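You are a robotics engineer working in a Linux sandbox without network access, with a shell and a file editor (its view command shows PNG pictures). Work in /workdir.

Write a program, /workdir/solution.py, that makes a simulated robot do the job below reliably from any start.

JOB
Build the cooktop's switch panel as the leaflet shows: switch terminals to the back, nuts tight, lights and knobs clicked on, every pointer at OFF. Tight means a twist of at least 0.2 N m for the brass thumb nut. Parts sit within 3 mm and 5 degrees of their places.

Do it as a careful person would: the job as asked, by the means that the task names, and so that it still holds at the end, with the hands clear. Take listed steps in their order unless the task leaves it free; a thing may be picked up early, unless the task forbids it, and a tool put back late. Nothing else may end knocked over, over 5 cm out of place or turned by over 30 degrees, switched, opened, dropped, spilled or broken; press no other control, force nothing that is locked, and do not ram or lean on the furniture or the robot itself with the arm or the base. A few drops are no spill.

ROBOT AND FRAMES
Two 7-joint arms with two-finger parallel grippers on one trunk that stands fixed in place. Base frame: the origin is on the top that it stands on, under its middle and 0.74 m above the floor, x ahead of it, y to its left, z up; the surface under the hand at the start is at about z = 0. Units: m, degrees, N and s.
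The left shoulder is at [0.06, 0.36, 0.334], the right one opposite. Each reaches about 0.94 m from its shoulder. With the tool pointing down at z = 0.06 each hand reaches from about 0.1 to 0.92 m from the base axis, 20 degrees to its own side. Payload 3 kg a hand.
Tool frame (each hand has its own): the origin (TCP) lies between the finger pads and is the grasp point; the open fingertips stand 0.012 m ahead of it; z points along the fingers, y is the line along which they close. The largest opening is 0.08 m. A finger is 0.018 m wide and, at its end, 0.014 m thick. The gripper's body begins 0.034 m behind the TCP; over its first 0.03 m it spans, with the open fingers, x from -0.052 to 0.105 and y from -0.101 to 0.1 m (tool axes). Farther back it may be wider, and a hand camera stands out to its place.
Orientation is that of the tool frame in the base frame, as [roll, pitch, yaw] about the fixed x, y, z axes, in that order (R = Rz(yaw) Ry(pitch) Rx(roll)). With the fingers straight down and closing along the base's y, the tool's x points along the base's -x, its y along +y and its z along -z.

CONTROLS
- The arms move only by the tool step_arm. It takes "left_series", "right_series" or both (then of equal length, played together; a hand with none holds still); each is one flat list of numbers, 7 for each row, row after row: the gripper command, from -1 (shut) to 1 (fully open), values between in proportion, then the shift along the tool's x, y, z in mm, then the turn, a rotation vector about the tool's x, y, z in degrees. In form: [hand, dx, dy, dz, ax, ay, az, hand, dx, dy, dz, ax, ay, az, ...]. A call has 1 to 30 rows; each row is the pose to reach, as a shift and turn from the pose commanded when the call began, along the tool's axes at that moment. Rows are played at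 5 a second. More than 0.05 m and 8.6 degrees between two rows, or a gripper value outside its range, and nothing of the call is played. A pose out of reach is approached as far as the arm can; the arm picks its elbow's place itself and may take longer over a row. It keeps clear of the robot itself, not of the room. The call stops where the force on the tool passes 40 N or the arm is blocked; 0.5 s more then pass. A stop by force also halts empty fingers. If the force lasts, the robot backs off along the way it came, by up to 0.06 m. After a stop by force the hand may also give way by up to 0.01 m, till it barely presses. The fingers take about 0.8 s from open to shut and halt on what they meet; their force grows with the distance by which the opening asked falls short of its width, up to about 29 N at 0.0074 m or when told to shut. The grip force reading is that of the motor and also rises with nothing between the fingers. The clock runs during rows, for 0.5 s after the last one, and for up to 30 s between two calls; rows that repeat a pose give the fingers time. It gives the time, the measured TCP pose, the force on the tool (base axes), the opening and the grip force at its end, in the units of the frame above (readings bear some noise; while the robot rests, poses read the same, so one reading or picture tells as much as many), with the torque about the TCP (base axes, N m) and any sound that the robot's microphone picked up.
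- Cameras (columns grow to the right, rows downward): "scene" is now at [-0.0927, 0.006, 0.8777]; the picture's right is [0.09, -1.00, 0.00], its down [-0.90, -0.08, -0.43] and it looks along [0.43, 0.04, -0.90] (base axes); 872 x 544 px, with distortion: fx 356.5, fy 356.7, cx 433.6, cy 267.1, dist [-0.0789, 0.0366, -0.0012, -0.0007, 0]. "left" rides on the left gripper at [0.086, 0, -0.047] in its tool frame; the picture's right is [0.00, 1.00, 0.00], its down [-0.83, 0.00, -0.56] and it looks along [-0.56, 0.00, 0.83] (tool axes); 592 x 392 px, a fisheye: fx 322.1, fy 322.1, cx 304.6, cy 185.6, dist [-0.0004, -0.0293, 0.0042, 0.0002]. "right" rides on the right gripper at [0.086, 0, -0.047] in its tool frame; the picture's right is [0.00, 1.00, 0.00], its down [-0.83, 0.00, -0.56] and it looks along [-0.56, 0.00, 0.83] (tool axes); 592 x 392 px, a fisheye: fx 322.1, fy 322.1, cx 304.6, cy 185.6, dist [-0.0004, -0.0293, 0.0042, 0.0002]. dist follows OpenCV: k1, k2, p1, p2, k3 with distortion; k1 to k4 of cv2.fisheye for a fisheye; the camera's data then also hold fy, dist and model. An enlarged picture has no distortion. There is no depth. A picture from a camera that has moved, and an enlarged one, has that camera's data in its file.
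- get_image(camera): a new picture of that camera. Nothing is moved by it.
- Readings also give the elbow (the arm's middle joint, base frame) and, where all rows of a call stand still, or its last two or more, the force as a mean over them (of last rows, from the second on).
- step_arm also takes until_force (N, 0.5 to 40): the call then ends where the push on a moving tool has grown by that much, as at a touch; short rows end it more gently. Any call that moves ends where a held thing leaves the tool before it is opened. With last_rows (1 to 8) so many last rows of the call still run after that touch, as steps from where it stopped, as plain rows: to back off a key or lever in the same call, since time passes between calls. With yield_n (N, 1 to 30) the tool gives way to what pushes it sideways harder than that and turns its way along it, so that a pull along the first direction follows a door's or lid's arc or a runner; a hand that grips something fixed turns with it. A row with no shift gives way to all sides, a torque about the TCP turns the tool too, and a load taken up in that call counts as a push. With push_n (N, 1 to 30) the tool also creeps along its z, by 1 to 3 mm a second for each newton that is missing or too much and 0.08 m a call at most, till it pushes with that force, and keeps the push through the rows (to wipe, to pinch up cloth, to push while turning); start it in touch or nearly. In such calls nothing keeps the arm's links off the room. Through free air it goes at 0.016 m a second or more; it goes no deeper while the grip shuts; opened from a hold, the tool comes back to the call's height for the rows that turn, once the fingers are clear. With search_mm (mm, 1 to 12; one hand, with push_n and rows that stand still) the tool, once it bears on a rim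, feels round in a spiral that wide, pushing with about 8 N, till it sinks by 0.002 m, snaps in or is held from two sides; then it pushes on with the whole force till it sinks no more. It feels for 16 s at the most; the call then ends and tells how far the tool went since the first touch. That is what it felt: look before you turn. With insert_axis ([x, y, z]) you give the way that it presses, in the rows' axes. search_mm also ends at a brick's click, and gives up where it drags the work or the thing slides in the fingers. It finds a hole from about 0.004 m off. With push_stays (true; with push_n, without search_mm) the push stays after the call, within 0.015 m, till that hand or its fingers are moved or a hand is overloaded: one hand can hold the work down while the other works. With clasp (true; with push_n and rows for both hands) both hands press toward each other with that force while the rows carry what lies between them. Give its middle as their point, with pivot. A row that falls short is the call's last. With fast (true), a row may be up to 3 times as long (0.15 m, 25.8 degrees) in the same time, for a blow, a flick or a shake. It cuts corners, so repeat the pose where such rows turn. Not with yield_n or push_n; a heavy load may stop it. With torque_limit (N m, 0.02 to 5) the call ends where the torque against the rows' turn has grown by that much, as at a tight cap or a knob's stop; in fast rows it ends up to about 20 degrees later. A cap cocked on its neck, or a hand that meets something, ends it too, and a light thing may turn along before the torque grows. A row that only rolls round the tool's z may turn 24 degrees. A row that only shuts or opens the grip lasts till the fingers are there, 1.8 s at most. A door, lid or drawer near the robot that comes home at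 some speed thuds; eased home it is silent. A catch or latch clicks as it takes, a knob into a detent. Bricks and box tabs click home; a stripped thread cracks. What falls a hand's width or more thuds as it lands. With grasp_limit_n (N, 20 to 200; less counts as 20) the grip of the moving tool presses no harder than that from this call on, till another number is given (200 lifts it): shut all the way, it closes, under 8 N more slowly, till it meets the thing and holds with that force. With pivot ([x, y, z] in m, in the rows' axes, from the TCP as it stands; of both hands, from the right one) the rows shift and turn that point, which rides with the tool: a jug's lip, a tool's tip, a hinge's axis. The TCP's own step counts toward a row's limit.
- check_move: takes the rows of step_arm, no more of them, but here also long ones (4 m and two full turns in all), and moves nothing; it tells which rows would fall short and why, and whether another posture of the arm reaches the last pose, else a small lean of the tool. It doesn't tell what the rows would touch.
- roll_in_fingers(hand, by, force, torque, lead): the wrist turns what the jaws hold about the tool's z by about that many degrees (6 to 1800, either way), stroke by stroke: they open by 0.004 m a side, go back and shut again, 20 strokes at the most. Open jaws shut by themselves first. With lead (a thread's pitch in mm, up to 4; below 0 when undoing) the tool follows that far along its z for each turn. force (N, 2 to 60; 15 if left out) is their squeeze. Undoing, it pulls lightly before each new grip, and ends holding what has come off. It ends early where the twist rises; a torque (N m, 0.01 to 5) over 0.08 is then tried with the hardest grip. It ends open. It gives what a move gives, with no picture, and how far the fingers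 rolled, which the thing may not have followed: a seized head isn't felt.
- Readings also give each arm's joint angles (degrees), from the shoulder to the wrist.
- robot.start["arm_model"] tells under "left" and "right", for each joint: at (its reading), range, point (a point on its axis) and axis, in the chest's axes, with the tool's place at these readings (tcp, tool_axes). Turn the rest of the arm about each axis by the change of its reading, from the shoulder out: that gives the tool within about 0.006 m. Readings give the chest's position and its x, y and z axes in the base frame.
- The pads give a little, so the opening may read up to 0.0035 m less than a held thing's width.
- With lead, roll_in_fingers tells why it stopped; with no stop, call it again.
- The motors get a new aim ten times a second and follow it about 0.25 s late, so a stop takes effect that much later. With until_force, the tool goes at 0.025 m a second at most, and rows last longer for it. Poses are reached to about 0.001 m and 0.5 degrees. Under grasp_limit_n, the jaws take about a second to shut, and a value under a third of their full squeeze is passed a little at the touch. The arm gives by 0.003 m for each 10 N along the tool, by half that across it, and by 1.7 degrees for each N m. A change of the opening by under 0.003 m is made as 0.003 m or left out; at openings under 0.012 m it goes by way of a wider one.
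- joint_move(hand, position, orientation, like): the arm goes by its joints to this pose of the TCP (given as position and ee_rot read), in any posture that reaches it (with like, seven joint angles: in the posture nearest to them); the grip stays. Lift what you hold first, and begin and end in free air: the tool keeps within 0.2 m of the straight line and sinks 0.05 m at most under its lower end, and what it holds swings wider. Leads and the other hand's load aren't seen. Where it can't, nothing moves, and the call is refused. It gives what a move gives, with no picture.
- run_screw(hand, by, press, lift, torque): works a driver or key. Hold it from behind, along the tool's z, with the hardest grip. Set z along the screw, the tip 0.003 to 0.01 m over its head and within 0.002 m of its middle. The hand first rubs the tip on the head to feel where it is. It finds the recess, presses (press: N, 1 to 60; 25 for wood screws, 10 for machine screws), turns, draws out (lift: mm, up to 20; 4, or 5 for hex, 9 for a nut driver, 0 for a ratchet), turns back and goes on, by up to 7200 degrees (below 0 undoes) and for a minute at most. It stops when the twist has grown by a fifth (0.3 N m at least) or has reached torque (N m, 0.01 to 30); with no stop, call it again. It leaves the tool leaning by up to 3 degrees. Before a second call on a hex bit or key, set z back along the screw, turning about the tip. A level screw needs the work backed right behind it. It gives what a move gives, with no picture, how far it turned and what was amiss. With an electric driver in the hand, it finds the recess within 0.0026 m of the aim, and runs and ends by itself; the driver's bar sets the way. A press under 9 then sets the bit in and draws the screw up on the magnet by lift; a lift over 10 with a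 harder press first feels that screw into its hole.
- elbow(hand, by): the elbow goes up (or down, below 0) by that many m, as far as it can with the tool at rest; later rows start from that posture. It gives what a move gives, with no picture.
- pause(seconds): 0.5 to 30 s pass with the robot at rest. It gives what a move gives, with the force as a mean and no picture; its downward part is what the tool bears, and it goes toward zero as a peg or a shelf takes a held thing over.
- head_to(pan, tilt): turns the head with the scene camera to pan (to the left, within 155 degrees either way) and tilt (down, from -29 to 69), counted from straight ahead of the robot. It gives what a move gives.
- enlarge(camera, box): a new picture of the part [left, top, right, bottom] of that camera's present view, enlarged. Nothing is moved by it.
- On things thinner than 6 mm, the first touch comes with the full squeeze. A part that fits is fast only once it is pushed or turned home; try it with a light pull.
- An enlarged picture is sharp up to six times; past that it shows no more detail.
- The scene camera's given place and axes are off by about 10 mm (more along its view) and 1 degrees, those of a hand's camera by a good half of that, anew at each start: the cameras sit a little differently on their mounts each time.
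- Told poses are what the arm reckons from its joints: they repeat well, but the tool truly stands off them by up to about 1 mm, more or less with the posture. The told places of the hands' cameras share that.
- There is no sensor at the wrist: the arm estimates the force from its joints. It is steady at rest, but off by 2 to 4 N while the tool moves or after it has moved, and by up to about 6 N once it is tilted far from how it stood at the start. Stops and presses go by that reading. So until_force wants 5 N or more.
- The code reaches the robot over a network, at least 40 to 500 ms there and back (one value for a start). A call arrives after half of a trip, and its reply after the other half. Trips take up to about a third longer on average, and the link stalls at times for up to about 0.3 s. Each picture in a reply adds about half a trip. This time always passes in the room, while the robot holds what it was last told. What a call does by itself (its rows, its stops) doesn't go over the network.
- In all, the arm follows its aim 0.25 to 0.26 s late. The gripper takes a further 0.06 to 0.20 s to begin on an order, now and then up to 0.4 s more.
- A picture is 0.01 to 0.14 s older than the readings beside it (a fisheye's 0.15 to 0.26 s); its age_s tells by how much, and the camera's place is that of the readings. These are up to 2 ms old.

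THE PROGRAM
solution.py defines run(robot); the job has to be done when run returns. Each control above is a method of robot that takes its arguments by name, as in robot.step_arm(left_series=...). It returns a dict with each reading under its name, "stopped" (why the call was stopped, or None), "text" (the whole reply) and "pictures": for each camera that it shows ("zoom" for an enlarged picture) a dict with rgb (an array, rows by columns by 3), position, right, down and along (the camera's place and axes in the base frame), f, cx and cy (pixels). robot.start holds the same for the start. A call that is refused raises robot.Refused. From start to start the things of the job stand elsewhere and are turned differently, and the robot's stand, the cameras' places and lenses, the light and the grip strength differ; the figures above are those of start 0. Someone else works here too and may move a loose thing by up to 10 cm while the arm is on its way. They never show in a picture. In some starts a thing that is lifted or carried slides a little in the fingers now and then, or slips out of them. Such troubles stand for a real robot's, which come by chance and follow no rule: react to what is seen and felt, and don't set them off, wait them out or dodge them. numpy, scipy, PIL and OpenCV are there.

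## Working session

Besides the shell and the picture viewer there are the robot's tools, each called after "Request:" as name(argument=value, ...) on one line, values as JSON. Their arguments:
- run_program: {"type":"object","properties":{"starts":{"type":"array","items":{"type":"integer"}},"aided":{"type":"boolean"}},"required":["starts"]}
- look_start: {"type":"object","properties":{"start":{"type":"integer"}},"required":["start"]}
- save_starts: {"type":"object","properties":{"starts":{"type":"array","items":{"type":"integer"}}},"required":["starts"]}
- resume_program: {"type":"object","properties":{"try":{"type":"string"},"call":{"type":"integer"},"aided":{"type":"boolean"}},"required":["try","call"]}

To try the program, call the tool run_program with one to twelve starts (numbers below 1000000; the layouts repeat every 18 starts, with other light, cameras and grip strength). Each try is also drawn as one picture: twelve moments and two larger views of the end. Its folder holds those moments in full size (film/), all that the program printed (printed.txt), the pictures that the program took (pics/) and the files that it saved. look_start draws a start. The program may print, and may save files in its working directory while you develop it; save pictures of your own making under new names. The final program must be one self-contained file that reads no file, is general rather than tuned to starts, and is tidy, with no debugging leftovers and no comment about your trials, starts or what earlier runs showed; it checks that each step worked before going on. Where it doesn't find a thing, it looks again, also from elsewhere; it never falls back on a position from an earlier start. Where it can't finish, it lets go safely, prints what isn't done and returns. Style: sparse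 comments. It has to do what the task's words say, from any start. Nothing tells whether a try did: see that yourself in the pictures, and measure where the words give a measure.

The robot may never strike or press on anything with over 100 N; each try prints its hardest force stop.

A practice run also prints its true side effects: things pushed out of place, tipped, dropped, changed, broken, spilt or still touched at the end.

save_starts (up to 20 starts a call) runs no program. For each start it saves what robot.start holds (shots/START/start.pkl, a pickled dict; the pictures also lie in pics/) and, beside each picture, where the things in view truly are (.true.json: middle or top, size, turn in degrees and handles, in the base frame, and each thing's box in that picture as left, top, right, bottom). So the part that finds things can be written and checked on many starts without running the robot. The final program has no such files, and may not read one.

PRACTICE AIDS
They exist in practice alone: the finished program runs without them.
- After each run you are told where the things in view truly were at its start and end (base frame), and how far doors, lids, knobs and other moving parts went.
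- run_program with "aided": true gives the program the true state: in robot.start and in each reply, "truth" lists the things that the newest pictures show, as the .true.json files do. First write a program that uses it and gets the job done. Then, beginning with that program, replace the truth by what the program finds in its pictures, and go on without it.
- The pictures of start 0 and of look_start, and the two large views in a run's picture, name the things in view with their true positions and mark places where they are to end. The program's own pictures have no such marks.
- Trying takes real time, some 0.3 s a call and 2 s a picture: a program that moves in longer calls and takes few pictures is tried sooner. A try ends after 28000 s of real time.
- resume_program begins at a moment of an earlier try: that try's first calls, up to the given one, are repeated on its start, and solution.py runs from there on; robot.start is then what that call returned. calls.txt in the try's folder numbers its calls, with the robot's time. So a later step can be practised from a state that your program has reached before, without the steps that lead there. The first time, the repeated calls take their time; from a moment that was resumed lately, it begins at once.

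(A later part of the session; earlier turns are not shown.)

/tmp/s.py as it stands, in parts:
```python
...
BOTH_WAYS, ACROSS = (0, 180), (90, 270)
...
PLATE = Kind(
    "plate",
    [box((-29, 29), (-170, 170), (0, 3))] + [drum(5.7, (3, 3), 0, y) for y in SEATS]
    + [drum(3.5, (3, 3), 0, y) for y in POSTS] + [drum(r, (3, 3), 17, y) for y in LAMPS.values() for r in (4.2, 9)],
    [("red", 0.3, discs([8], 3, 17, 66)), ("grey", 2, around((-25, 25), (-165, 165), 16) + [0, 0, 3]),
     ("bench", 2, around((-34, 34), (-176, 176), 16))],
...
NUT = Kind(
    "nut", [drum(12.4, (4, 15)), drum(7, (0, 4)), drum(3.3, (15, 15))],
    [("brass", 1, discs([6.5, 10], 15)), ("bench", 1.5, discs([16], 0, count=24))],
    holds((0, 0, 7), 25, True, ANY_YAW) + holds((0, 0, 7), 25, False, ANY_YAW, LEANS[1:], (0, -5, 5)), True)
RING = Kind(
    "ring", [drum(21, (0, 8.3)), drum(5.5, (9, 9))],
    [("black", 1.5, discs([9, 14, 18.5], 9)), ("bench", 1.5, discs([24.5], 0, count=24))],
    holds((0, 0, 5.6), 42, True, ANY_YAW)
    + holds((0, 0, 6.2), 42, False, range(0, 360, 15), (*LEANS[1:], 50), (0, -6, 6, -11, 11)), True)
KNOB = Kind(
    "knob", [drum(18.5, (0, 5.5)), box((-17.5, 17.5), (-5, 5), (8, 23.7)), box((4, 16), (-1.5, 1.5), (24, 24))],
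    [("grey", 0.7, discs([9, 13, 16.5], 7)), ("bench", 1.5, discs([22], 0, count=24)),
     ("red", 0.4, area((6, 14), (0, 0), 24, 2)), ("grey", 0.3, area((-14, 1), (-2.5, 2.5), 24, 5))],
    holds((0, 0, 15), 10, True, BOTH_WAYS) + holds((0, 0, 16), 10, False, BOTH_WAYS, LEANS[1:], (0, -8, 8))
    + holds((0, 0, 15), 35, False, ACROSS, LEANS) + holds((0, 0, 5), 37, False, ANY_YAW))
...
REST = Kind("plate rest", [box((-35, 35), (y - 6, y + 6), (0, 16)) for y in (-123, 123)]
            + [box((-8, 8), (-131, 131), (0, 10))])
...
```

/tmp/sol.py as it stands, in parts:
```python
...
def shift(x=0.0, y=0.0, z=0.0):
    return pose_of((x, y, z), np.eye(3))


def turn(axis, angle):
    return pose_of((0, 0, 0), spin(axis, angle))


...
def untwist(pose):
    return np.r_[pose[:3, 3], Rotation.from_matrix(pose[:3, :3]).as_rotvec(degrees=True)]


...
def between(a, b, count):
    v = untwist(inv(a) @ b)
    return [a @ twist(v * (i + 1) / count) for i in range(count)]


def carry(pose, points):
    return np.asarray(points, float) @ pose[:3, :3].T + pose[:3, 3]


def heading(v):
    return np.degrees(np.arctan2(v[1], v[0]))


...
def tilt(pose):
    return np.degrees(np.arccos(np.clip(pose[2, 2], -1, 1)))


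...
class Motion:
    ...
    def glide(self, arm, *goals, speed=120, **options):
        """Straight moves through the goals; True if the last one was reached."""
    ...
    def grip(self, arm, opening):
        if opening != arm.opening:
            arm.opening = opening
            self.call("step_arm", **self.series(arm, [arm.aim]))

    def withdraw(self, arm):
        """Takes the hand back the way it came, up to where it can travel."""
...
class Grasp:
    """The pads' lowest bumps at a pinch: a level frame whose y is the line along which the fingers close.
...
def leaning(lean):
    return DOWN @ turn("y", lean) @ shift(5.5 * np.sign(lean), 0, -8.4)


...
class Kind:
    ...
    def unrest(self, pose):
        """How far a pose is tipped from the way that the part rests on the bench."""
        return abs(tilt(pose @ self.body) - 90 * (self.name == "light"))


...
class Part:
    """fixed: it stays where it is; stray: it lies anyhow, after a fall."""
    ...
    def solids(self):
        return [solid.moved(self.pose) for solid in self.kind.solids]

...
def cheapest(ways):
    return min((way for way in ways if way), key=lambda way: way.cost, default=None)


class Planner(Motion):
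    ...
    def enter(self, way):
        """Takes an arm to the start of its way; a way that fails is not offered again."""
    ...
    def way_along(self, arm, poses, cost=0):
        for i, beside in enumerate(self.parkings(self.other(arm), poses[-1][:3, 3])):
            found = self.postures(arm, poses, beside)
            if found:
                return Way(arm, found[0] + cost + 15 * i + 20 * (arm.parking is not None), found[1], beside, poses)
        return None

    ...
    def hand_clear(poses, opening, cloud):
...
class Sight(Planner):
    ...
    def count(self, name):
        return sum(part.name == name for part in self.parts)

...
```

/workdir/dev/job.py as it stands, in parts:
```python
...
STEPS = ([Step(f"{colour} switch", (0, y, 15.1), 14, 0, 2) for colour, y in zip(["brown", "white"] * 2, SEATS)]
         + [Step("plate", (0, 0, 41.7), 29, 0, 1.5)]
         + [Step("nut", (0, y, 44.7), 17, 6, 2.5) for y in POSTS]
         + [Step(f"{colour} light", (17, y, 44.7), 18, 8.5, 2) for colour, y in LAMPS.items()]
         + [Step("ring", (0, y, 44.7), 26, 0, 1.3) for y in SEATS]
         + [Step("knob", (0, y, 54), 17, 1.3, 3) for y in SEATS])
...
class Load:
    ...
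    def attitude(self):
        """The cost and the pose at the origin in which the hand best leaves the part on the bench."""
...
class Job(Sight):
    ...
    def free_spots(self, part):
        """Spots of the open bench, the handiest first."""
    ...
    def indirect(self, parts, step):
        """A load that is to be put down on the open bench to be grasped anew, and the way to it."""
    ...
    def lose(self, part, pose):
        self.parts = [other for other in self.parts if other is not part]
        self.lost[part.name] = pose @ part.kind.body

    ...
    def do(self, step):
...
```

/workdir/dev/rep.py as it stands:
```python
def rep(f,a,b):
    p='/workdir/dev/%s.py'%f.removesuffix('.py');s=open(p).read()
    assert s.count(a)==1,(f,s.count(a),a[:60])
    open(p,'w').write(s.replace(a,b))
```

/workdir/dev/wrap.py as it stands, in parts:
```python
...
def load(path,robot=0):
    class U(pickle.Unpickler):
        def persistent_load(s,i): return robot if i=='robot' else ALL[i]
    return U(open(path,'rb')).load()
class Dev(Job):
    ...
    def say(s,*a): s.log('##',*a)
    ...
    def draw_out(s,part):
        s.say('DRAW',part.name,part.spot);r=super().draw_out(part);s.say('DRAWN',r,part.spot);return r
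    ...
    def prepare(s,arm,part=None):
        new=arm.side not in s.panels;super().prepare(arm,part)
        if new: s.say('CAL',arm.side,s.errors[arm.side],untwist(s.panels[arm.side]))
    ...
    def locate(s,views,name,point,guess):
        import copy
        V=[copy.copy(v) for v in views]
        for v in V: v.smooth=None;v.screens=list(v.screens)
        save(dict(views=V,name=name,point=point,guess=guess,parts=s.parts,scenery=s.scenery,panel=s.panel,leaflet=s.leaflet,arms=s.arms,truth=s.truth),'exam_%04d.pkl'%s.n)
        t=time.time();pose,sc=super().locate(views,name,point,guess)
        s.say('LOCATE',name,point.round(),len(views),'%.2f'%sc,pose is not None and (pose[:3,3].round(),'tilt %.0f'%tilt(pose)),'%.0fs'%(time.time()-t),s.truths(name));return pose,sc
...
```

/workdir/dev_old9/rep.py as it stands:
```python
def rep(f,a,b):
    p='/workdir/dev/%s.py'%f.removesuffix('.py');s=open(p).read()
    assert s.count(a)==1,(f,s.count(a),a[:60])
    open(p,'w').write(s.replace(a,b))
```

Request:
run_program(starts=[21,24,25,26,27,28], aided=true)

```text
start 21: the program ran to its end; ended at 1508 s after 811 calls; force stops 0; side effects: none; picture: runs/052_start21/film.png
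truly, at the start (base frame, m): brown burner switch middle [0.255, 0.149, 0.026], turned 119.0 degrees; white burner switch middle [0.226, 0.25, 0.026], turned 89.0 degrees; brown burner switch middle [0.345, 0.128, 0.026], turned -90.0 degrees; white burner switch middle [0.314, 0.264, 0.026], turned -81.0 degrees; dial plate middle [0.423, -0.165, 0.018], turned -90.0 degrees; dial ring middle [0.184, -0.421, 0.005], turned 177.0 degrees; dial ring middle [0.178, -0.222, 0.005], turned -146.0 degrees; dial ring middle [0.513, -0.231, 0.005], turned 11.0 degrees; dial ring middle [0.367, -0.49, 0.005], turned -79.0 degrees; brass thumb nut middle [0.211, -0.594, 0.008], turned -153.0 degrees; brass thumb nut middle [0.381, -0.578, 0.008], turned -12.0 degrees; red pilot light middle [0.501, 0.114, 0.018], turned 66.0 degrees; orange pilot light middle [0.404, 0.036, 0.006], turned 33.0 degrees; burner knob middle [0.39, -0.425, 0.012], turned -87.0 degrees; burner knob middle [0.31, -0.553, 0.012], turned -97.0 degrees; burner knob middle [0.468, -0.384, 0.012], turned -15.0 degrees
truly, at the end (base frame, m): brown burner switch middle [0.307, -0.198, 0.041], turned -90.0 degrees; white burner switch middle [0.308, -0.264, 0.041], turned -90.0 degrees; brown burner switch middle [0.307, -0.066, 0.041], turned -90.0 degrees; white burner switch middle [0.307, -0.132, 0.041], turned -90.0 degrees; dial plate middle [0.304, -0.166, 0.043], turned -90.0 degrees; dial ring middle [0.303, -0.066, 0.049], turned -64.0 degrees; dial ring middle [0.303, -0.198, 0.049], turned -146.0 degrees; dial ring middle [0.303, -0.132, 0.049], turned 14.0 degrees; dial ring middle [0.303, -0.264, 0.049], turned -78.0 degrees; brass thumb nut middle [0.303, -0.317, 0.052], turned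 163.0 degrees; brass thumb nut middle [0.303, -0.013, 0.052], turned 75.0 degrees; red pilot light middle [0.321, -0.1, 0.043], turned 35.0 degrees; orange pilot light middle [0.321, -0.232, 0.043], turned 38.0 degrees; burner knob middle [0.303, -0.198, 0.066], turned -90.0 degrees; burner knob middle [0.303, -0.264, 0.066], turned -90.0 degrees; burner knob middle [0.303, -0.132, 0.066], turned -90.0 degrees
Trying again: joint_move was refused: it found no way there; nothing moved.
Trying again: the nut is not where it was.
Trying again: the red light is not where it was.
done at 1508.3 []

start 24: the program ran to its end; ended at 1243 s after 710 calls; force stops 0; side effects: none; picture: runs/052_start24/film.png
truly, at the start (base frame, m): brown burner switch middle [0.195, 0.186, 0.026], turned -33.0 degrees; white burner switch middle [0.281, 0.309, 0.026], turned -124.0 degrees; brown burner switch middle [0.305, 0.238, 0.026], turned -92.0 degrees; white burner switch middle [0.394, 0.254, 0.026], turned -101.0 degrees; dial plate middle [0.413, -0.066, 0.018], turned -89.0 degrees; dial ring middle [0.075, -0.119, 0.005], turned 18.0 degrees; dial ring middle [0.127, -0.204, 0.005], turned 84.0 degrees; dial ring middle [0.379, -0.466, 0.005], turned -70.0 degrees; dial ring middle [0.514, -0.094, 0.005], turned 65.0 degrees; brass thumb nut middle [0.272, -0.526, 0.008], turned -151.0 degrees; brass thumb nut middle [0.344, -0.545, 0.008], turned -8.0 degrees; red pilot light middle [0.369, 0.162, 0.006], turned 171.0 degrees; orange pilot light middle [0.522, 0.122, 0.006], turned -4.0 degrees; burner knob middle [0.363, -0.325, 0.012], turned 177.0 degrees; burner knob middle [0.502, -0.425, 0.012], turned -167.0 degrees; burner knob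 middle [0.524, -0.279, 0.012], turned -120.0 degrees
truly, at the end (base frame, m): brown burner switch middle [0.308, 0.034, 0.041], turned -89.0 degrees; white burner switch middle [0.307, -0.164, 0.041], turned -90.0 degrees; brown burner switch middle [0.308, -0.098, 0.041], turned -90.0 degrees; white burner switch middle [0.308, -0.032, 0.041], turned -90.0 degrees; dial plate middle [0.302, -0.065, 0.043], turned -90.0 degrees; dial ring middle [0.303, -0.098, 0.049], turned 47.0 degrees; dial ring middle [0.303, -0.164, 0.049], turned 84.0 degrees; dial ring middle [0.304, -0.032, 0.049], turned -13.0 degrees; dial ring middle [0.303, 0.034, 0.049], turned 65.0 degrees; brass thumb nut middle [0.303, -0.217, 0.052], turned 16.0 degrees; brass thumb nut middle [0.303, 0.087, 0.052], turned 19.0 degrees; red pilot light middle [0.32, 0.001, 0.043], turned 7.0 degrees; orange pilot light middle [0.319, -0.131, 0.043], turned 40.0 degrees; burner knob middle [0.303, 0.034, 0.066], turned -89.0 degrees; burner knob middle [0.302, -0.164, 0.066], turned -91.0 degrees; burner knob middle [0.303, -0.098, 0.066], turned -90.0 degrees
Trying again: the way to the brown switch is not clear.
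Trying again: the nut lies otherwise than thought.
Trying again: the knob lies otherwise than thought.
done at 1242.9 []

start 25: the program ran to its end; ended at 1583 s after 797 calls; force stops 0; side effects: none; picture: runs/052_start25/film.png
truly, at the start (base frame, m): brown burner switch middle [0.175, -0.083, 0.026], turned -67.0 degrees; white burner switch middle [0.234, 0.105, 0.026], turned -115.0 degrees; brown burner switch middle [0.305, 0.013, 0.026], turned -93.0 degrees; white burner switch middle [0.381, 0.117, 0.026], turned -58.0 degrees; dial plate middle [0.416, -0.257, 0.018], turned -91.0 degrees; dial ring middle [0.431, -0.741, 0.005], turned 84.0 degrees; dial ring middle [0.314, -0.533, 0.005], turned -127.0 degrees; dial ring middle [0.132, -0.501, 0.005], turned -86.0 degrees; dial ring middle [0.401, -0.503, 0.005], turned -104.0 degrees; brass thumb nut middle [0.15, -0.613, 0.008], turned -103.0 degrees; brass thumb nut middle [0.28, -0.688, 0.008], turned -146.0 degrees; red pilot light middle [0.512, -0.049, 0.006], turned -33.0 degrees; orange pilot light middle [0.533, 0.008, 0.007], turned 149.0 degrees; burner knob middle [0.512, -0.378, 0.012], turned -51.0 degrees; burner knob middle [0.429, -0.602, 0.012], turned -129.0 degrees; burner knob middle [0.466, -0.495, 0.012], turned 32.0 degrees
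truly, at the end (base frame, m): brown burner switch middle [0.308, -0.298, 0.041], turned -90.0 degrees; white burner switch middle [0.307, -0.364, 0.041], turned -90.0 degrees; brown burner switch middle [0.308, -0.166, 0.041], turned -90.0 degrees; white burner switch middle [0.308, -0.232, 0.041], turned -90.0 degrees; dial plate middle [0.303, -0.265, 0.043], turned -90.0 degrees; dial ring middle [0.304, -0.166, 0.049], turned 144.0 degrees; dial ring middle [0.303, -0.299, 0.049], turned 137.0 degrees; dial ring middle [0.303, -0.364, 0.049], turned 43.0 degrees; dial ring middle [0.303, -0.232, 0.049], turned -105.0 degrees; brass thumb nut middle [0.303, -0.417, 0.052], turned 154.0 degrees; brass thumb nut middle [0.303, -0.113, 0.052], turned -54.0 degrees; red pilot light middle [0.32, -0.199, 0.043], turned 38.0 degrees; orange pilot light middle [0.32, -0.331, 0.043], turned 25.0 degrees; burner knob middle [0.304, -0.166, 0.066], turned -90.0 degrees; burner knob middle [0.304, -0.232, 0.066], turned -90.0 degrees; burner knob middle [0.304, -0.298, 0.066], turned -90.0 degrees
Trying again: the nut is not where it was.
Trying again: the orange light lies otherwise than thought.
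done at 1583.1 []

start 26: the program ran to its end; ended at 916 s after 345 calls; force stops 0; side effects: none; picture: runs/052_start26/film.png
truly, at the start (base frame, m): brown burner switch middle [0.169, -0.105, 0.026], turned -104.0 degrees; white burner switch middle [0.25, 0.005, 0.026], turned 178.0 degrees; brown burner switch middle [0.381, 0.023, 0.026], turned -82.0 degrees; white burner switch middle [0.253, 0.101, 0.026], turned -88.0 degrees; dial plate middle [0.443, -0.272, 0.018], turned -98.0 degrees; dial ring middle [0.178, -0.319, 0.005], turned -111.0 degrees; dial ring middle [0.479, -0.557, 0.005], turned -49.0 degrees; dial ring middle [0.125, -0.492, 0.005], turned 46.0 degrees; dial ring middle [0.146, -0.68, 0.005], turned 92.0 degrees; brass thumb nut middle [0.272, -0.69, 0.008], turned -109.0 degrees; brass thumb nut middle [0.456, -0.739, 0.008], turned -107.0 degrees; red pilot light middle [0.529, 0.092, 0.006], turned -22.0 degrees; orange pilot light middle [0.507, -0.022, 0.007], turned 9.0 degrees; burner knob middle [0.409, -0.525, 0.012], turned -58.0 degrees; burner knob middle [0.565, -0.503, 0.012], turned -122.0 degrees; burner knob middle [0.659, -0.494, 0.012], turned 71.0 degrees
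truly, at the end (base frame, m): brown burner switch middle [0.308, -0.298, 0.041], turned -90.0 degrees; white burner switch middle [0.307, -0.364, 0.041], turned -89.0 degrees; brown burner switch middle [0.307, -0.166, 0.041], turned -90.0 degrees; white burner switch middle [0.307, -0.232, 0.041], turned -90.0 degrees; dial plate middle [0.377, -0.269, 0.008], turned -90.0 degrees; dial ring middle [0.462, 0.135, 0.005], turned -156.0 degrees; dial ring middle [0.479, -0.557, 0.005], turned -49.0 degrees; dial ring middle [0.125, -0.492, 0.005], turned 46.0 degrees; dial ring middle [0.146, -0.68, 0.005], turned 92.0 degrees; brass thumb nut middle [0.272, -0.69, 0.008], turned -109.0 degrees; brass thumb nut middle [0.456, -0.739, 0.008], turned -107.0 degrees; red pilot light middle [0.529, 0.092, 0.006], turned -22.0 degrees; orange pilot light middle [0.507, -0.022, 0.007], turned 9.0 degrees; burner knob middle [0.409, -0.525, 0.012], turned -58.0 degrees; burner knob middle [0.565, -0.503, 0.012], turned -122.0 degrees; burner knob middle [0.659, -0.494, 0.012], turned 71.0 degrees
Trying again: a part slipped out of the fingers.
Trying again: no way was found to take the plate.
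Trying again: no way was found to take the plate.
Trying again: no way was found to take the plate.
Trying again: no way was found to take the plate.
Trying again: no way was found to take the plate.
Trying again: no way was found to take the plate.
Trying again: no way was found to take the plate.
Trying again: no way was found to take the plate.
Trying again: no way was found to take the plate.
Trying again: no way was found to take the plate.
Trying again: no way was found to take the plate.
Trying again: no way was found to take the plate.
FAILED 4 LookupError('too many troubles')
done at 915.9 []

start 27: the program ran to its end; ended at 1407 s after 761 calls; force stops 1, the hardest at 40 N; side effects: none; picture: runs/052_start27/film.png
truly, at the start (base frame, m): brown burner switch middle [0.17, 0.019, 0.026], turned -38.0 degrees; white burner switch middle [0.261, 0.29, 0.026], turned -73.0 degrees; brown burner switch middle [0.262, 0.119, 0.026], turned 175.0 degrees; white burner switch middle [0.363, 0.113, 0.026], turned 74.0 degrees; dial plate middle [0.421, -0.136, 0.018], turned -93.0 degrees; dial ring middle [0.22, -0.425, 0.005], turned 79.0 degrees; dial ring middle [0.502, -0.621, 0.005], turned 10.0 degrees; dial ring middle [0.14, -0.157, 0.005], turned -144.0 degrees; dial ring middle [0.146, -0.525, 0.005], turned 146.0 degrees; brass thumb nut middle [0.196, -0.616, 0.008], turned 47.0 degrees; brass thumb nut middle [0.337, -0.689, 0.008], turned 107.0 degrees; red pilot light middle [0.457, 0.178, 0.018], turned 83.0 degrees; orange pilot light middle [0.5, 0.084, 0.007], turned -13.0 degrees; burner knob middle [0.297, -0.427, 0.012], turned -117.0 degrees; burner knob middle [0.372, -0.513, 0.012], turned -108.0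 degrees; burner knob middle [0.545, -0.384, 0.012], turned 53.0 degrees
truly, at the end (base frame, m): brown burner switch middle [0.307, -0.198, 0.041], turned -90.0 degrees; white burner switch middle [0.308, -0.264, 0.041], turned -90.0 degrees; brown burner switch middle [0.307, -0.065, 0.041], turned -90.0 degrees; white burner switch middle [0.308, -0.131, 0.041], turned -90.0 degrees; dial plate middle [0.303, -0.165, 0.043], turned -90.0 degrees; dial ring middle [0.304, -0.264, 0.049], turned 167.0 degrees; dial ring middle [0.303, -0.131, 0.049], turned 101.0 degrees; dial ring middle [0.302, -0.065, 0.049], turned -141.0 degrees; dial ring middle [0.302, -0.198, 0.049], turned -34.0 degrees; brass thumb nut middle [0.303, -0.317, 0.052], turned 0.0 degrees; brass thumb nut middle [0.303, -0.013, 0.052], turned -78.0 degrees; red pilot light middle [0.32, -0.099, 0.043], turned 54.0 degrees; orange pilot light middle [0.32, -0.231, 0.043], turned -22.0 degrees; burner knob middle [0.303, -0.198, 0.066], turned -90.0 degrees; burner knob middle [0.303, -0.065, 0.066], turned -90.0 degrees; burner knob middle [0.303, -0.264, 0.066], turned -90.0 degrees
Trying again: joint_move was refused: it found no way there; nothing moved.
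Trying again: the orange light lies otherwise than thought.
done at 1407.2 []

start 28: the program ran to its end; ended at 780 s after 281 calls; force stops 0; side effects: none; picture: runs/052_start28/film.png
truly, at the start (base frame, m): brown burner switch middle [0.252, -0.124, 0.026], turned -79.0 degrees; white burner switch middle [0.199, -0.014, 0.026], turned -153.0 degrees; brown burner switch middle [0.34, -0.092, 0.026], turned -125.0 degrees; white burner switch middle [0.359, 0.015, 0.026], turned -70.0 degrees; dial plate middle [0.41, -0.349, 0.018], turned -88.0 degrees; dial ring middle [0.051, -0.517, 0.005], turned 17.0 degrees; dial ring middle [0.304, -0.676, 0.005], turned 94.0 degrees; dial ring middle [0.396, -0.574, 0.005], turned 66.0 degrees; dial ring middle [0.155, -0.85, 0.005], turned 82.0 degrees; brass thumb nut middle [0.132, -0.746, 0.008], turned 26.0 degrees; brass thumb nut middle [0.242, -0.751, 0.008], turned 62.0 degrees; red pilot light middle [0.417, -0.124, 0.007], turned -74.0 degrees; orange pilot light middle [0.541, -0.317, 0.006], turned 15.0 degrees; burner knob middle [0.472, -0.617, 0.012], turned -57.0 degrees; burner knob middle [0.336, -0.775, 0.012], turned 175.0 degrees; burner knob middle [0.483, -0.541, 0.012], turned -92.0 degrees
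truly, at the end (base frame, m): brown burner switch middle [0.308, -0.265, 0.041], turned -90.0 degrees; white burner switch middle [0.307, -0.464, 0.041], turned -90.0 degrees; brown burner switch middle [0.308, -0.398, 0.041], turned -90.0 degrees; white burner switch middle [0.308, -0.332, 0.041], turned -90.0 degrees; dial plate middle [0.481, -0.289, 0.012], turned -84.0 degrees; dial ring middle [0.051, -0.517, 0.005], turned 17.0 degrees; dial ring middle [0.304, -0.676, 0.005], turned 94.0 degrees; dial ring middle [0.396, -0.574, 0.005], turned 66.0 degrees; dial ring middle [0.155, -0.85, 0.005], turned 82.0 degrees; brass thumb nut middle [0.132, -0.746, 0.008], turned 26.0 degrees; brass thumb nut middle [0.242, -0.751, 0.008], turned 62.0 degrees; red pilot light middle [0.457, 0.04, 0.007], turned -128.0 degrees; orange pilot light middle [0.541, -0.317, 0.007], turned 15.0 degrees; burner knob middle [0.472, -0.617, 0.012], turned -57.0 degrees; burner knob middle [0.336, -0.775, 0.012], turned 175.0 degrees; burner knob middle [0.483, -0.541, 0.012], turned -92.0 degrees
Trying again: a part slipped out of the fingers.
Trying again: no way was found to take the plate.
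Trying again: no way was found to take the plate.
Trying again: no way was found to take the plate.
Trying again: no way was found to take the plate.
Trying again: no way was found to take the plate.
Trying again: no way was found to take the plate.
Trying again: no way was found to take the plate.
Trying again: no way was found to take the plate.
Trying again: no way was found to take the plate.
Trying again: no way was found to take the plate.
Trying again: no way was found to take the plate.
Trying again: no way was found to take the plate.
FAILED 4 LookupError('too many troubles')
done at 779.4 []
```

```bash
cd /workdir; for r in 26 28; do echo == $r; awk '/CHECKPOINT 4/{f=1} f' runs/052_start$r/log.txt | head -42 | sed -E 's/  */ /g' | cut -c1-230; done; ls runs/052_start26/*.pkl | tail -30 | xargs -n1 basename | paste -sd' '
```

```text
== 26
[175 332s] ## CHECKPOINT 4 call 175 19:38:09
[175 332s] ## PICK plate left [ 442.52 -270.77] cost 14 
[176 336s] joint_move l [ 443. -270.8 103.3] gap 79.9 F [-1.7 -0.6 -0.5] Tz -0.03 J[ 56. 50. 4. 78. -4. 53. -37.]
[178 336s] enlarge {'camera': 'left', 'box': [3, 0, 557, 344]}
[178 336s] ## NOTE | plate [ 441. -272. 16.] -8 sc0.94 true-est [ 1.6 -0.2 -1. ] yaw -0.2
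[180 341s] step_arm l [ 442.8 -270.9 103.2] gap 74.1 F [-1.6 -0.7 -0.5] Tz -0.03 
[181 342s] step_arm l [ 441.2 -272. 59. ] gap 74.1 F [-1.4 -0.2 1. ] Tz -0.07 
[182 344s] step_arm l {'until_force': 10} [ 441.8 -272. 29.3] gap 74.1 F [-1.3 -0.5 1.5] Tz 0.01 
[183 346s] step_arm l [ 441.6 -271.9 29. ] gap 57.5 F [-1.3 -0.4 1.7] Tz 0.04 
[184 346s] enlarge {'camera': 'left', 'box': [0, 0, 592, 392]}
[184 346s] ## GRASPED plate 0.90 [ 0.2 -1.2 -0.1 -0. ] true-est [ 0.4 -0.1 -1. ] yaw 0.0
[185 347s] step_arm l [ 441.5 -272.2 40.2] gap 57.5 F [-2.3 -0.9 -2.7] Tz -0.15 
[186 347s] ## LINE [[441, -272, 41], [395, -269, 54], [349, -267, 88], [303, -265, 88], [303, -265, 88]]
[187 347s] DROP a part slipped out of the fingers None None [array([ 306.3, -265.4, 88.4]), array([ 192.7, -906.6, 391.2])]
[187 347s] ## RECOVER a part slipped out of the fingers
[188 351s] step_arm l [ 306.5 -265.1 88.1] gap 66.6 F [-0.9 -0.6 -0.7] Tz -0.09 
[189 352s] step_arm l [ 306.5 -265.4 102.6] gap 66.6 F [-2.3 -0.5 -0.1] Tz -0.05 
[189 352s] ## SEARCH plate [ 306.32 -265.42 75.4 ]
[190 353s] pause {'seconds': 0.5}
[190 353s] ## CHECKPOINT 4 call 190 19:38:35
[191 355s] joint_move l [ 258.3 -238.6 291. ] gap 66.6 F [-1.1 -1.7 -0.1] Tz -0.05 J[ 78. 12. -5. 112. -9. 48. 49.]
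[192 356s] step_arm l [ 258.4 -238.6 290.8] gap 79.9 F [-1.3 -1.8 0. ] Tz -0.04 
[193 356s] enlarge {'camera': 'left', 'box': [52, 0, 514, 256]}
[194 360s] joint_move l [654.9 381.5 409.7] gap 79.9 F [-1.2 -2.2 0.2] Tz 0.03 J[ 13. 0. -14. 110. -4. 60. 24.]
[195 363s] joint_move l [198. 876.3 518.7] gap 79.9 F [-0.2 -1.5 1.6] Tz -0.03 J[-75. -12. -0. 108. 0. 72. -0.]
[196 365s] joint_move r [ 417.8 -575. 358.6] gap 79.9 F [-0.3 0.9 -3.5] Tz -0.04 J[ 11. -29. -47. 136. 5. 70. -61.]
[197 367s] joint_move r [ 333.6 -313.3 291.1] gap 79.9 F [ 0.4 1.6 -2.6] Tz 0.01 J[ 5. -46. -1. 164. 10. 67. -121.]
[198 367s] enlarge {'camera': 'right', 'box': [98, 0, 546, 250]}
[199 370s] joint_move r [ 353.9 -237.8 290.8] gap 79.9 F [-0.8 -0.1 -1.2] Tz 0.07 J[ 25. -32. -2. 154. -2. 70. -186.]
[200 370s] enlarge {'camera': 'right', 'box': [97, 0, 547, 250]}
[200 370s] ## LOCATE plate [ 306. -265. 31.] 3 1.12 (array([ 378., -268., 9.]), 'tilt 167') 26s [([0.377, -0.269, 0.008], 13)]
[200 370s] ## RECOVER no way was found to take the plate
[200 370s] ## SEARCH plate [ 377.79 -268.28 8.91]
[201 395s] pause {'seconds': 0.5}
[201 395s] ## CHECKPOINT 4 call 201 19:39:30
[202 398s] joint_move r [ 462.7 -544.9 348.6] gap 79.9 F [-0.7 2.5 -3. ] Tz 0.03 J[ 23. -22. -49. 131. -1. 71. -93.]
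[203 401s] joint_move r [ 192.2 -906.8 391.1] gap 79.9 F [ 0.8 1.9 -2.5] Tz -0.02 J[ 19. -13. -94. 108. -1. 72. 0.]
[204 404s] joint_move l [671.3 413.8 399. ] gap 79.9 F [-1.1 -0.3 0.8] Tz -0.05 J[ -5. 3. 1. 108. -6. 59. 22.]
[205 407s] joint_move l [ 328.9 -241.2 261.5] gap 79.9 F [-0.8 -0.4 0.2] Tz -0.09 J[ 64. 18. 3. 107. -12. 45. 45.]
[206 407s] enlarge {'camera': 'left', 'box': [51, 0, 514, 255]}
[207 410s] joint_move l [670.5 414.3 399.4] gap 79.9 F [-1. -1.4 0.2] Tz 0.03 J[ 3. 3. -7. 108. -5. 58. 22.]
[208 413s] joint_move l [198. 876.3 518.5] gap 79.9 F [-1.1 -1.3 1.6] Tz -0.01 J[-74. -12. -1. 108. 0. 72. 0.]
== 28
[166 349s] ## CHECKPOINT 4 call 166 19:37:35
[166 349s] ## PICK plate right [ 409.35 -348.97] cost 9 
[167 355s] joint_move r [ 409.1 -348.8 103.1] gap 79.9 F [ 0.5 -0.3 -1.9] Tz 0.08 J[ 18. -2. -16. 165. -2. 17. -88.]
[169 355s] enlarge {'camera': 'right', 'box': [37, 0, 578, 327]}
[169 355s] ## NOTE | plate [ 409. -350. 16.] 2 sc0.85 true-est [ 0.5 0.6 -1. ] yaw 0.4 | orange light [ 543. -323. 0.] 116 sc0.48 
[171 362s] step_arm r [ 409. -348.9 103.1] gap 74.0 F [ 0.6 -0.5 -2. ] Tz -0.02 
[172 363s] step_arm r [ 410. -349.8 56. ] gap 74.0 F [-0.2 -0.2 0.1] Tz 0.04 
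[173 366s] step_arm r {'until_force': 10} [ 409.7 -349.8 26.2] gap 74.0 F [ 0.9 -0.3 0.6] Tz -0.01 
[174 368s] step_arm r [ 409.8 -349.8 26.4] gap 57.5 F [ 0.7 -0.8 1.3] Tz 0.02 
[175 368s] enlarge {'camera': 'right', 'box': [0, 0, 592, 392]}
[175 368s] ## GRASPED plate 0.89 [-0.4 0.6 0.3 0.2] true-est [ 0.2 0.6 -1. ] yaw 0.5
[176 370s] step_arm r [ 409.9 -350. 38.2] gap 57.5 F [ 0. -0.8 -2.7] Tz -0.02 
[177 370s] check_move right hand would fall short: row 8, 9, 11, 12 (row 8: joint 4 at its end (1 is at the shoulder); short by 0.011 m and 0.0 degrees; another posture of the arm reaches the last pose)
[178 370s] check_move right hand would fall short: row 10, 11, 12, 13, 14, 15, 16, 17, 18, 19, 20, 21, 22, 23, 24, 25 (row 10: the arm would meet the robot's body; short by 0.004 m and 13.0 degrees; another posture of the arm reac
[179 370s] check_move right hand would fall short: row 8, 9, 11, 12 (row 8: joint 4 at its end (1 is at the shoulder); short by 0.011 m and 0.0 degrees; another posture of the arm reaches the last pose)
[180 370s] check_move right hand would fall short: row 10, 11, 12, 13, 14, 15, 16, 17, 18, 19, 20, 21, 22, 23, 24, 25 (row 10: the arm would meet the robot's body; short by 0.003 m and 12.0 degrees; another posture of the arm reac
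[180 370s] ## LINE None
[181 375s] step_arm r [ 409.1 -349.7 103.3] gap 57.5 F [ 0.2 -0.2 -3.9] Tz 0.02 
[182 378s] joint_move r [ 563.8 -271.4 224.9] gap 57.5 F [ 0.7 -1.7 -2.2] Tz 0.07 J[ 12. 0. -12. 144. -84. 1. -12.]
[182 378s] REFUSED joint_move was refused: it found no way there; nothing moved [ 302.36 -364.76 103. ] [ 59. 13. -70. 156. -147. -23. 49.] [array([198.9, 875.9, 517.5]), array([ 563.8, -271.4, 224.9])]
[183 378s] DROP a part slipped out of the fingers [ 444.71 -294.64 130.42] [ 36. 7. -41. 150. -115. -11. 18.] [array([198.8, 875.9, 517.5]), array([ 453.6, -291.3, 137.6])]
[183 378s] ## RECOVER a part slipped out of the fingers
[184 383s] step_arm r [ 453.5 -291.6 137.2] gap 66.4 F [0.2 0.4 0.6] Tz 0.06 
[184 383s] ## SEARCH plate [ 457.49 -290.34 128. ]
[185 384s] pause {'seconds': 0.5}
[185 384s] ## CHECKPOINT 4 call 185 19:38:22
[186 388s] joint_move r [ 400.9 -291. 311.3] gap 66.4 F [ 1.2 -1.1 -0.9] Tz -0.08 J[ 12. -42. 0. 163. -3. 47. 14.]
[187 390s] step_arm r [ 401.1 -291. 311.1] gap 79.4 F [ 1.2 -1. -0.9] Tz -0.07 
[188 390s] enlarge {'camera': 'right', 'box': [81, 0, 524, 219]}
[189 394s] joint_move r [ 456.1 -345.4 311.6] gap 79.4 F [-0.5 1.5 -0.3] Tz -0.05 J[ 3. -25. -5. 148. 12. 58. -98.]
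[190 394s] enlarge {'camera': 'right', 'box': [80, 0, 523, 218]}
[191 398s] joint_move r [ 503.8 -263.2 311. ] gap 79.4 F [ 0.4 -0.9 -1.1] Tz 0.04 J[ 57. -11. -42. 129. -10. 71. -189.]
[192 398s] enlarge {'camera': 'right', 'box': [94, 0, 550, 246]}
[192 398s] ## LOCATE plate [ 456. -291. 52.] 3 1.24 (array([ 481., -289., 12.]), 'tilt 176') 22s []
[192 398s] ## RECOVER no way was found to take the plate
[192 398s] ## SEARCH plate [ 480.6 -288.67 12.45]
[193 422s] pause {'seconds': 0.5}
[193 422s] ## CHECKPOINT 4 call 193 19:39:12
[194 427s] joint_move r [ 432.9 -316.1 263.1] gap 79.4 F [ 0.7 0.1 -0.1] Tz 0.16 J[ 9. -30. -4. 163. 5. 37. -29.]
[195 427s] enlarge {'camera': 'right', 'box': [93, 0, 548, 245]}
[196 431s] joint_move r [ 481.2 -343.6 262.3] gap 79.4 F [-0.7 0.3 0.2] Tz -0.08 J[ 3. -16. -4. 148. 14. 50. -101.]
[197 431s] enlarge {'camera': 'right', 'box': [82, 0, 526, 218]}
load_0096.pkl load_0112.pkl load_0116.pkl load_0132.pkl load_0136.pkl load_0164.pkl load_0168.pkl load_0184.pkl seat_0102.pkl seat_0122.pkl seat_0142.pkl seat_0174.pkl state_00.pkl state_01.pkl state_02.pkl state_03.pkl state_04.pkl state_lost143.pkl state_lost189.pkl state_lost200.pkl state_lost213.pkl state_lost226.pkl state_lost239.pkl state_lost252.pkl state_lost265.pkl state_lost278.pkl state_lost291.pkl state_lost304.pkl state_lost317.pkl state_lost330.pkl
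```

View /workdir/runs/052_start26/film.png

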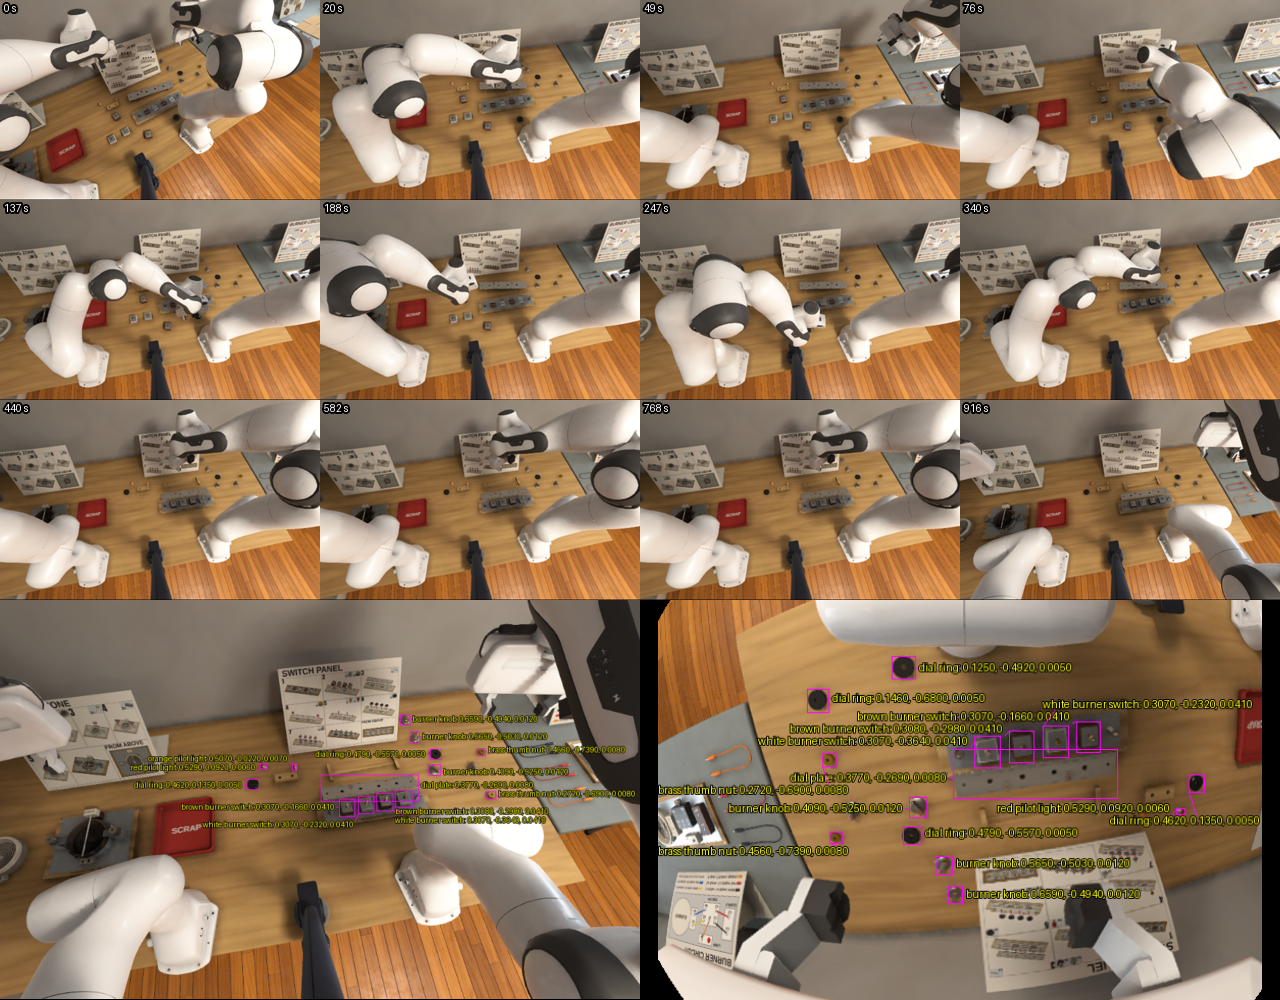

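```bash
cd /workdir
python - <<'E'
import sys;sys.path.insert(0,'dev')
from rep import rep
rep('parts','''    def grasps(self):
        if not self.stray:
            return self.kind.grasps
''','''    def edge_grasps(self):
        """Pinches on a stray plate's long edges, square or askew, with both edges within the pads."""
        roll = np.degrees(np.arcsin(self.pose[2, 0]))
        for along, askew, low, yaw, room in itertools.product(
                (0, -33, 33, -66, 66), (0, roll / 2, roll, np.clip(roll, -11, 11)), (5, 0, -2.8), ACROSS, (16, 8)):
            rise = 29 * abs(np.sin(np.radians(askew)))
            if low + 2 * rise < 12 and self.pose[2, 2] > 0:
                pinch = shift(0, along, 1.5) @ turn("y", askew) @ shift(z=-low - rise) @ turn("z", yaw)
                yield Grasp(pinch, 58, False, 0, 0, room, 0.5 * abs(along) + (5 - low) ** 2 / 2)

    def grasps(self):
        if not self.stray:
            return self.kind.grasps
        if self.kind is PLATE:
            return list(self.edge_grasps())
''')
rep('sight','''        if kind is RING and tilt(pose) > 90:
            pose = pose @ shift(z=8.3) @ turn("x", 180)
        if kind.unrest(pose) < 12 and carry(pose, kind.cloud)[:, 2].min() < (21 if kind is PLATE else 3):
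''','''        # A ring is alike on both sides; the plate's outline nearly so, but it does not fall end over end.
        lengthwise = (self.panel.pose if guess is None else guess)[:3, 1] @ pose[:3, 1]
        if (kind is RING and tilt(pose) > 90) or (kind is PLATE and lengthwise < 0):
            pose = pose @ shift(z=kind.solids[0].top) @ turn("x", 180)
        lowest = carry(pose, kind.cloud)[:, 2].min()
        if (kind.unrest(pose) < 2.5 and abs(abs(lowest - 8) - 8) < 3 if kind is PLATE
                else kind.unrest(pose) < 12 and lowest < 3):
''')
rep('job','''                    if seats[key] and way.cost + seats[key].cost < best[0]:
                        best = (way.cost + seats[key].cost, load, way)
''','''                    if seats[key]:
                        flip = abs(way.joints[4] - seats[key].joints[4]) > 100
                        cost = way.cost + seats[key].cost + flip * (90 if part.kind is PLATE else 25)
                        best = min(best, (cost, load, way), key=lambda entry: entry[0])
''')
rep('job','''        attitude = load.attitude()[1]
        for spot in self.free_spots(load.part):
            poses = [shift(*spot) @ turn("z", yaw) @ attitude for yaw in range(0, 360, 45)]
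            ways =''','''        attitude = load.attitude()[1]
        places = [[shift(z=16) @ rest.pose @ turn("z", -heading(attitude[:3, 0]))]
                  for rest in self.parts if rest.kind is REST and load.part.kind is PLATE]
        places += [[shift(*spot) @ turn("z", yaw) for yaw in range(0, 360, 45)] for spot in self.free_spots(load.part)]
        for frames in places:
            poses = [frame @ attitude for frame in frames]
            ways =''')
rep('job','''        if part.kind is PLATE and not part.stray and part.pose[2, 3] > 8:
''','''        if part.kind is PLATE and not part.stray and part.pose[2, 3] > 8 and not self.count(REST.name):
''')
rep('job','''    def get_at(self, parts, step):
''','''    def way_to_slide(self, part):
        """The way to the plate's middle, and on along its length till that is past an end of the panel."""
        cloud, ways = self.cloud(part), []
        middle = shift(*carry(part.pose, (0, 0, 3))) @ turn("z", heading(part.pose[:3, 1]) - 90)
        for sense, arm, yaw, lean in itertools.product((1, -1), self.arms, BOTH_WAYS, (0, -15, 15)):
            to_panel = carry(inv(middle), self.panel.pose[:3, 3])[1]
            length = np.clip(235 + sense * to_panel, 60, 290)
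            swept = [carry(inv(middle), thing.pose[:3, 3])[:2] - (0, sense * (170 + length / 2))
                     for thing in self.parts if not thing.fixed and thing is not part]
            cost = 0.2 * length + abs(lean) + 40 * sum((abs(spot) < (50, length / 2 + 20)).all() for spot in swept)
            tool = middle @ turn("z", yaw) @ shift(z=6) @ leaning(lean)
            end = middle @ shift(0, sense * length) @ inv(middle) @ tool
            poses = [shift(z=90) @ tool, tool, *between(tool, end, 4)]
            if self.hand_clear(poses, 0, cloud):
                ways.append(self.way_along(arm, poses, cost))
        return cheapest(ways)

    def slide_out(self, part):
        """Draws the fallen plate clear of the panel with shut fingers on its face; False if it cannot."""
        way = self.way_to_slide(part)
        if not way:
            return False
        arm, (above, start, *_, end) = way.arm, way.poses
        self.prepare(arm, part)
        self.enter(way)
        self.grip(arm, 0)
        arm.retreat = [above]
        self.glide(arm, shift(z=12) @ start, speed=60)
        self.glide(arm, shift(z=-8) @ start, speed=12, until_force=5)
        self.glide(arm, shift(z=arm.aim[2, 3] - end[2, 3]) @ end, speed=50, push_n=7)
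        self.lose(part, shift(*(arm.pose - start)[:2, 3]) @ part.pose)
        self.withdraw(arm)
        return True

    def get_at(self, parts, step):
''')
rep('job','''        return any(self.draw_out(part) for part in parts if part.kind in (RING, NUT, KNOB) and not part.stray)
''','''        if step.kind is PLATE:
            if tilt(parts[0].pose) > 90:
                raise LookupError("the plate lies on its face")
            return self.slide_out(parts[0])
        return any(self.draw_out(part) for part in parts if part.kind in (RING, NUT, KNOB) and not part.stray)
''')
rep('wrap',"    def note(s,view","""    def slide_out(s,part):
        s.say('SLIDE',part.pose[:3,3].round(),'tilt %.0f'%tilt(part.pose));return super().slide_out(part)
    def note(s,view""")
rep('wrap',"        f,s.inject=s.inject,None;","        f,s.inject=s.inject,(s.more.pop(0) if s.more else None);")
rep('wrap',"    inject=None\n","    inject=None;more=()\n")
rep('wrap',"seed=0,fetch=False):","seed=0,fetch=False,at=()):")
rep('wrap',"            j.do(STEPS[i])","            if at: j.inject,*j.more=at;at=()\n            j.do(STEPS[i])")
E
cat > /tmp/t.py <<'E'
import sys,time;sys.path.insert(0,'/workdir/dev')
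from wrap import *
for run,ex in (('052_start26','exam_0200'),('052_start28','exam_0192')):
    f=sorted(glob.glob('/workdir/runs/%s/state_lost*'%run))
    f=[x for x in f if x[-7:-4] in('189','184')][0]
    j=Job.__new__(Job);vars(j).update(load(f));j.barred=[]
    d=load('/workdir/runs/%s/%s.pkl'%(run,ex))
    pose,sc=j.locate(d['views'],'plate',d['point'],d['guess'])
    if pose[1,1]<0: pose=pose@shift(z=3)@turn('x',180)
    print(run,untwist(pose),sc)
    p=Part(PLATE,pose,stray=True);j.parts.append(p)
    t=time.time();l,w=j.indirect([p],STEPS[4]);print(l and (l.arm.side,untwist(l.grasp.pinch),w.cost,untwist(l.staging)),time.time()-t)
    t=time.time();w=j.way_to_slide(p);print(w and (w.arm.side,w.cost,w.poses[1][:3,3],w.poses[-1][:3,3],w.joints),time.time()-t)
E
python /tmp/t.py
```

```text
Traceback (most recent call last):
  File "/tmp/t.py", line 8, in <module>
    pose,sc=j.locate(d['views'],'plate',d['point'],d['guess'])
            ~~~~~~~~^^^^^^^^^^^^^^^^^^^^^^^^^^^^^^^^^^^^^^^^^^
  File "/workdir/dev/sight.py", line 283, in locate
    maps = [self.evidence(view, name) for view in views]
            ~~~~~~~~~~~~~^^^^^^^^^^^^
  File "/workdir/dev/sight.py", line 258, in evidence
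    kind, wood = KINDS[name], view.colours["wood"]
                              ^^^^^^^^^^^^
  File "/workdir/dev/view.py", line 60, in colours
    red, green, blue = np.log(self.smooth + 6).transpose(2, 0, 1)
                              ~~~~~~~~~~~~^~~
TypeError: unsupported operand type(s) for +: 'NoneType' and 'int'
```

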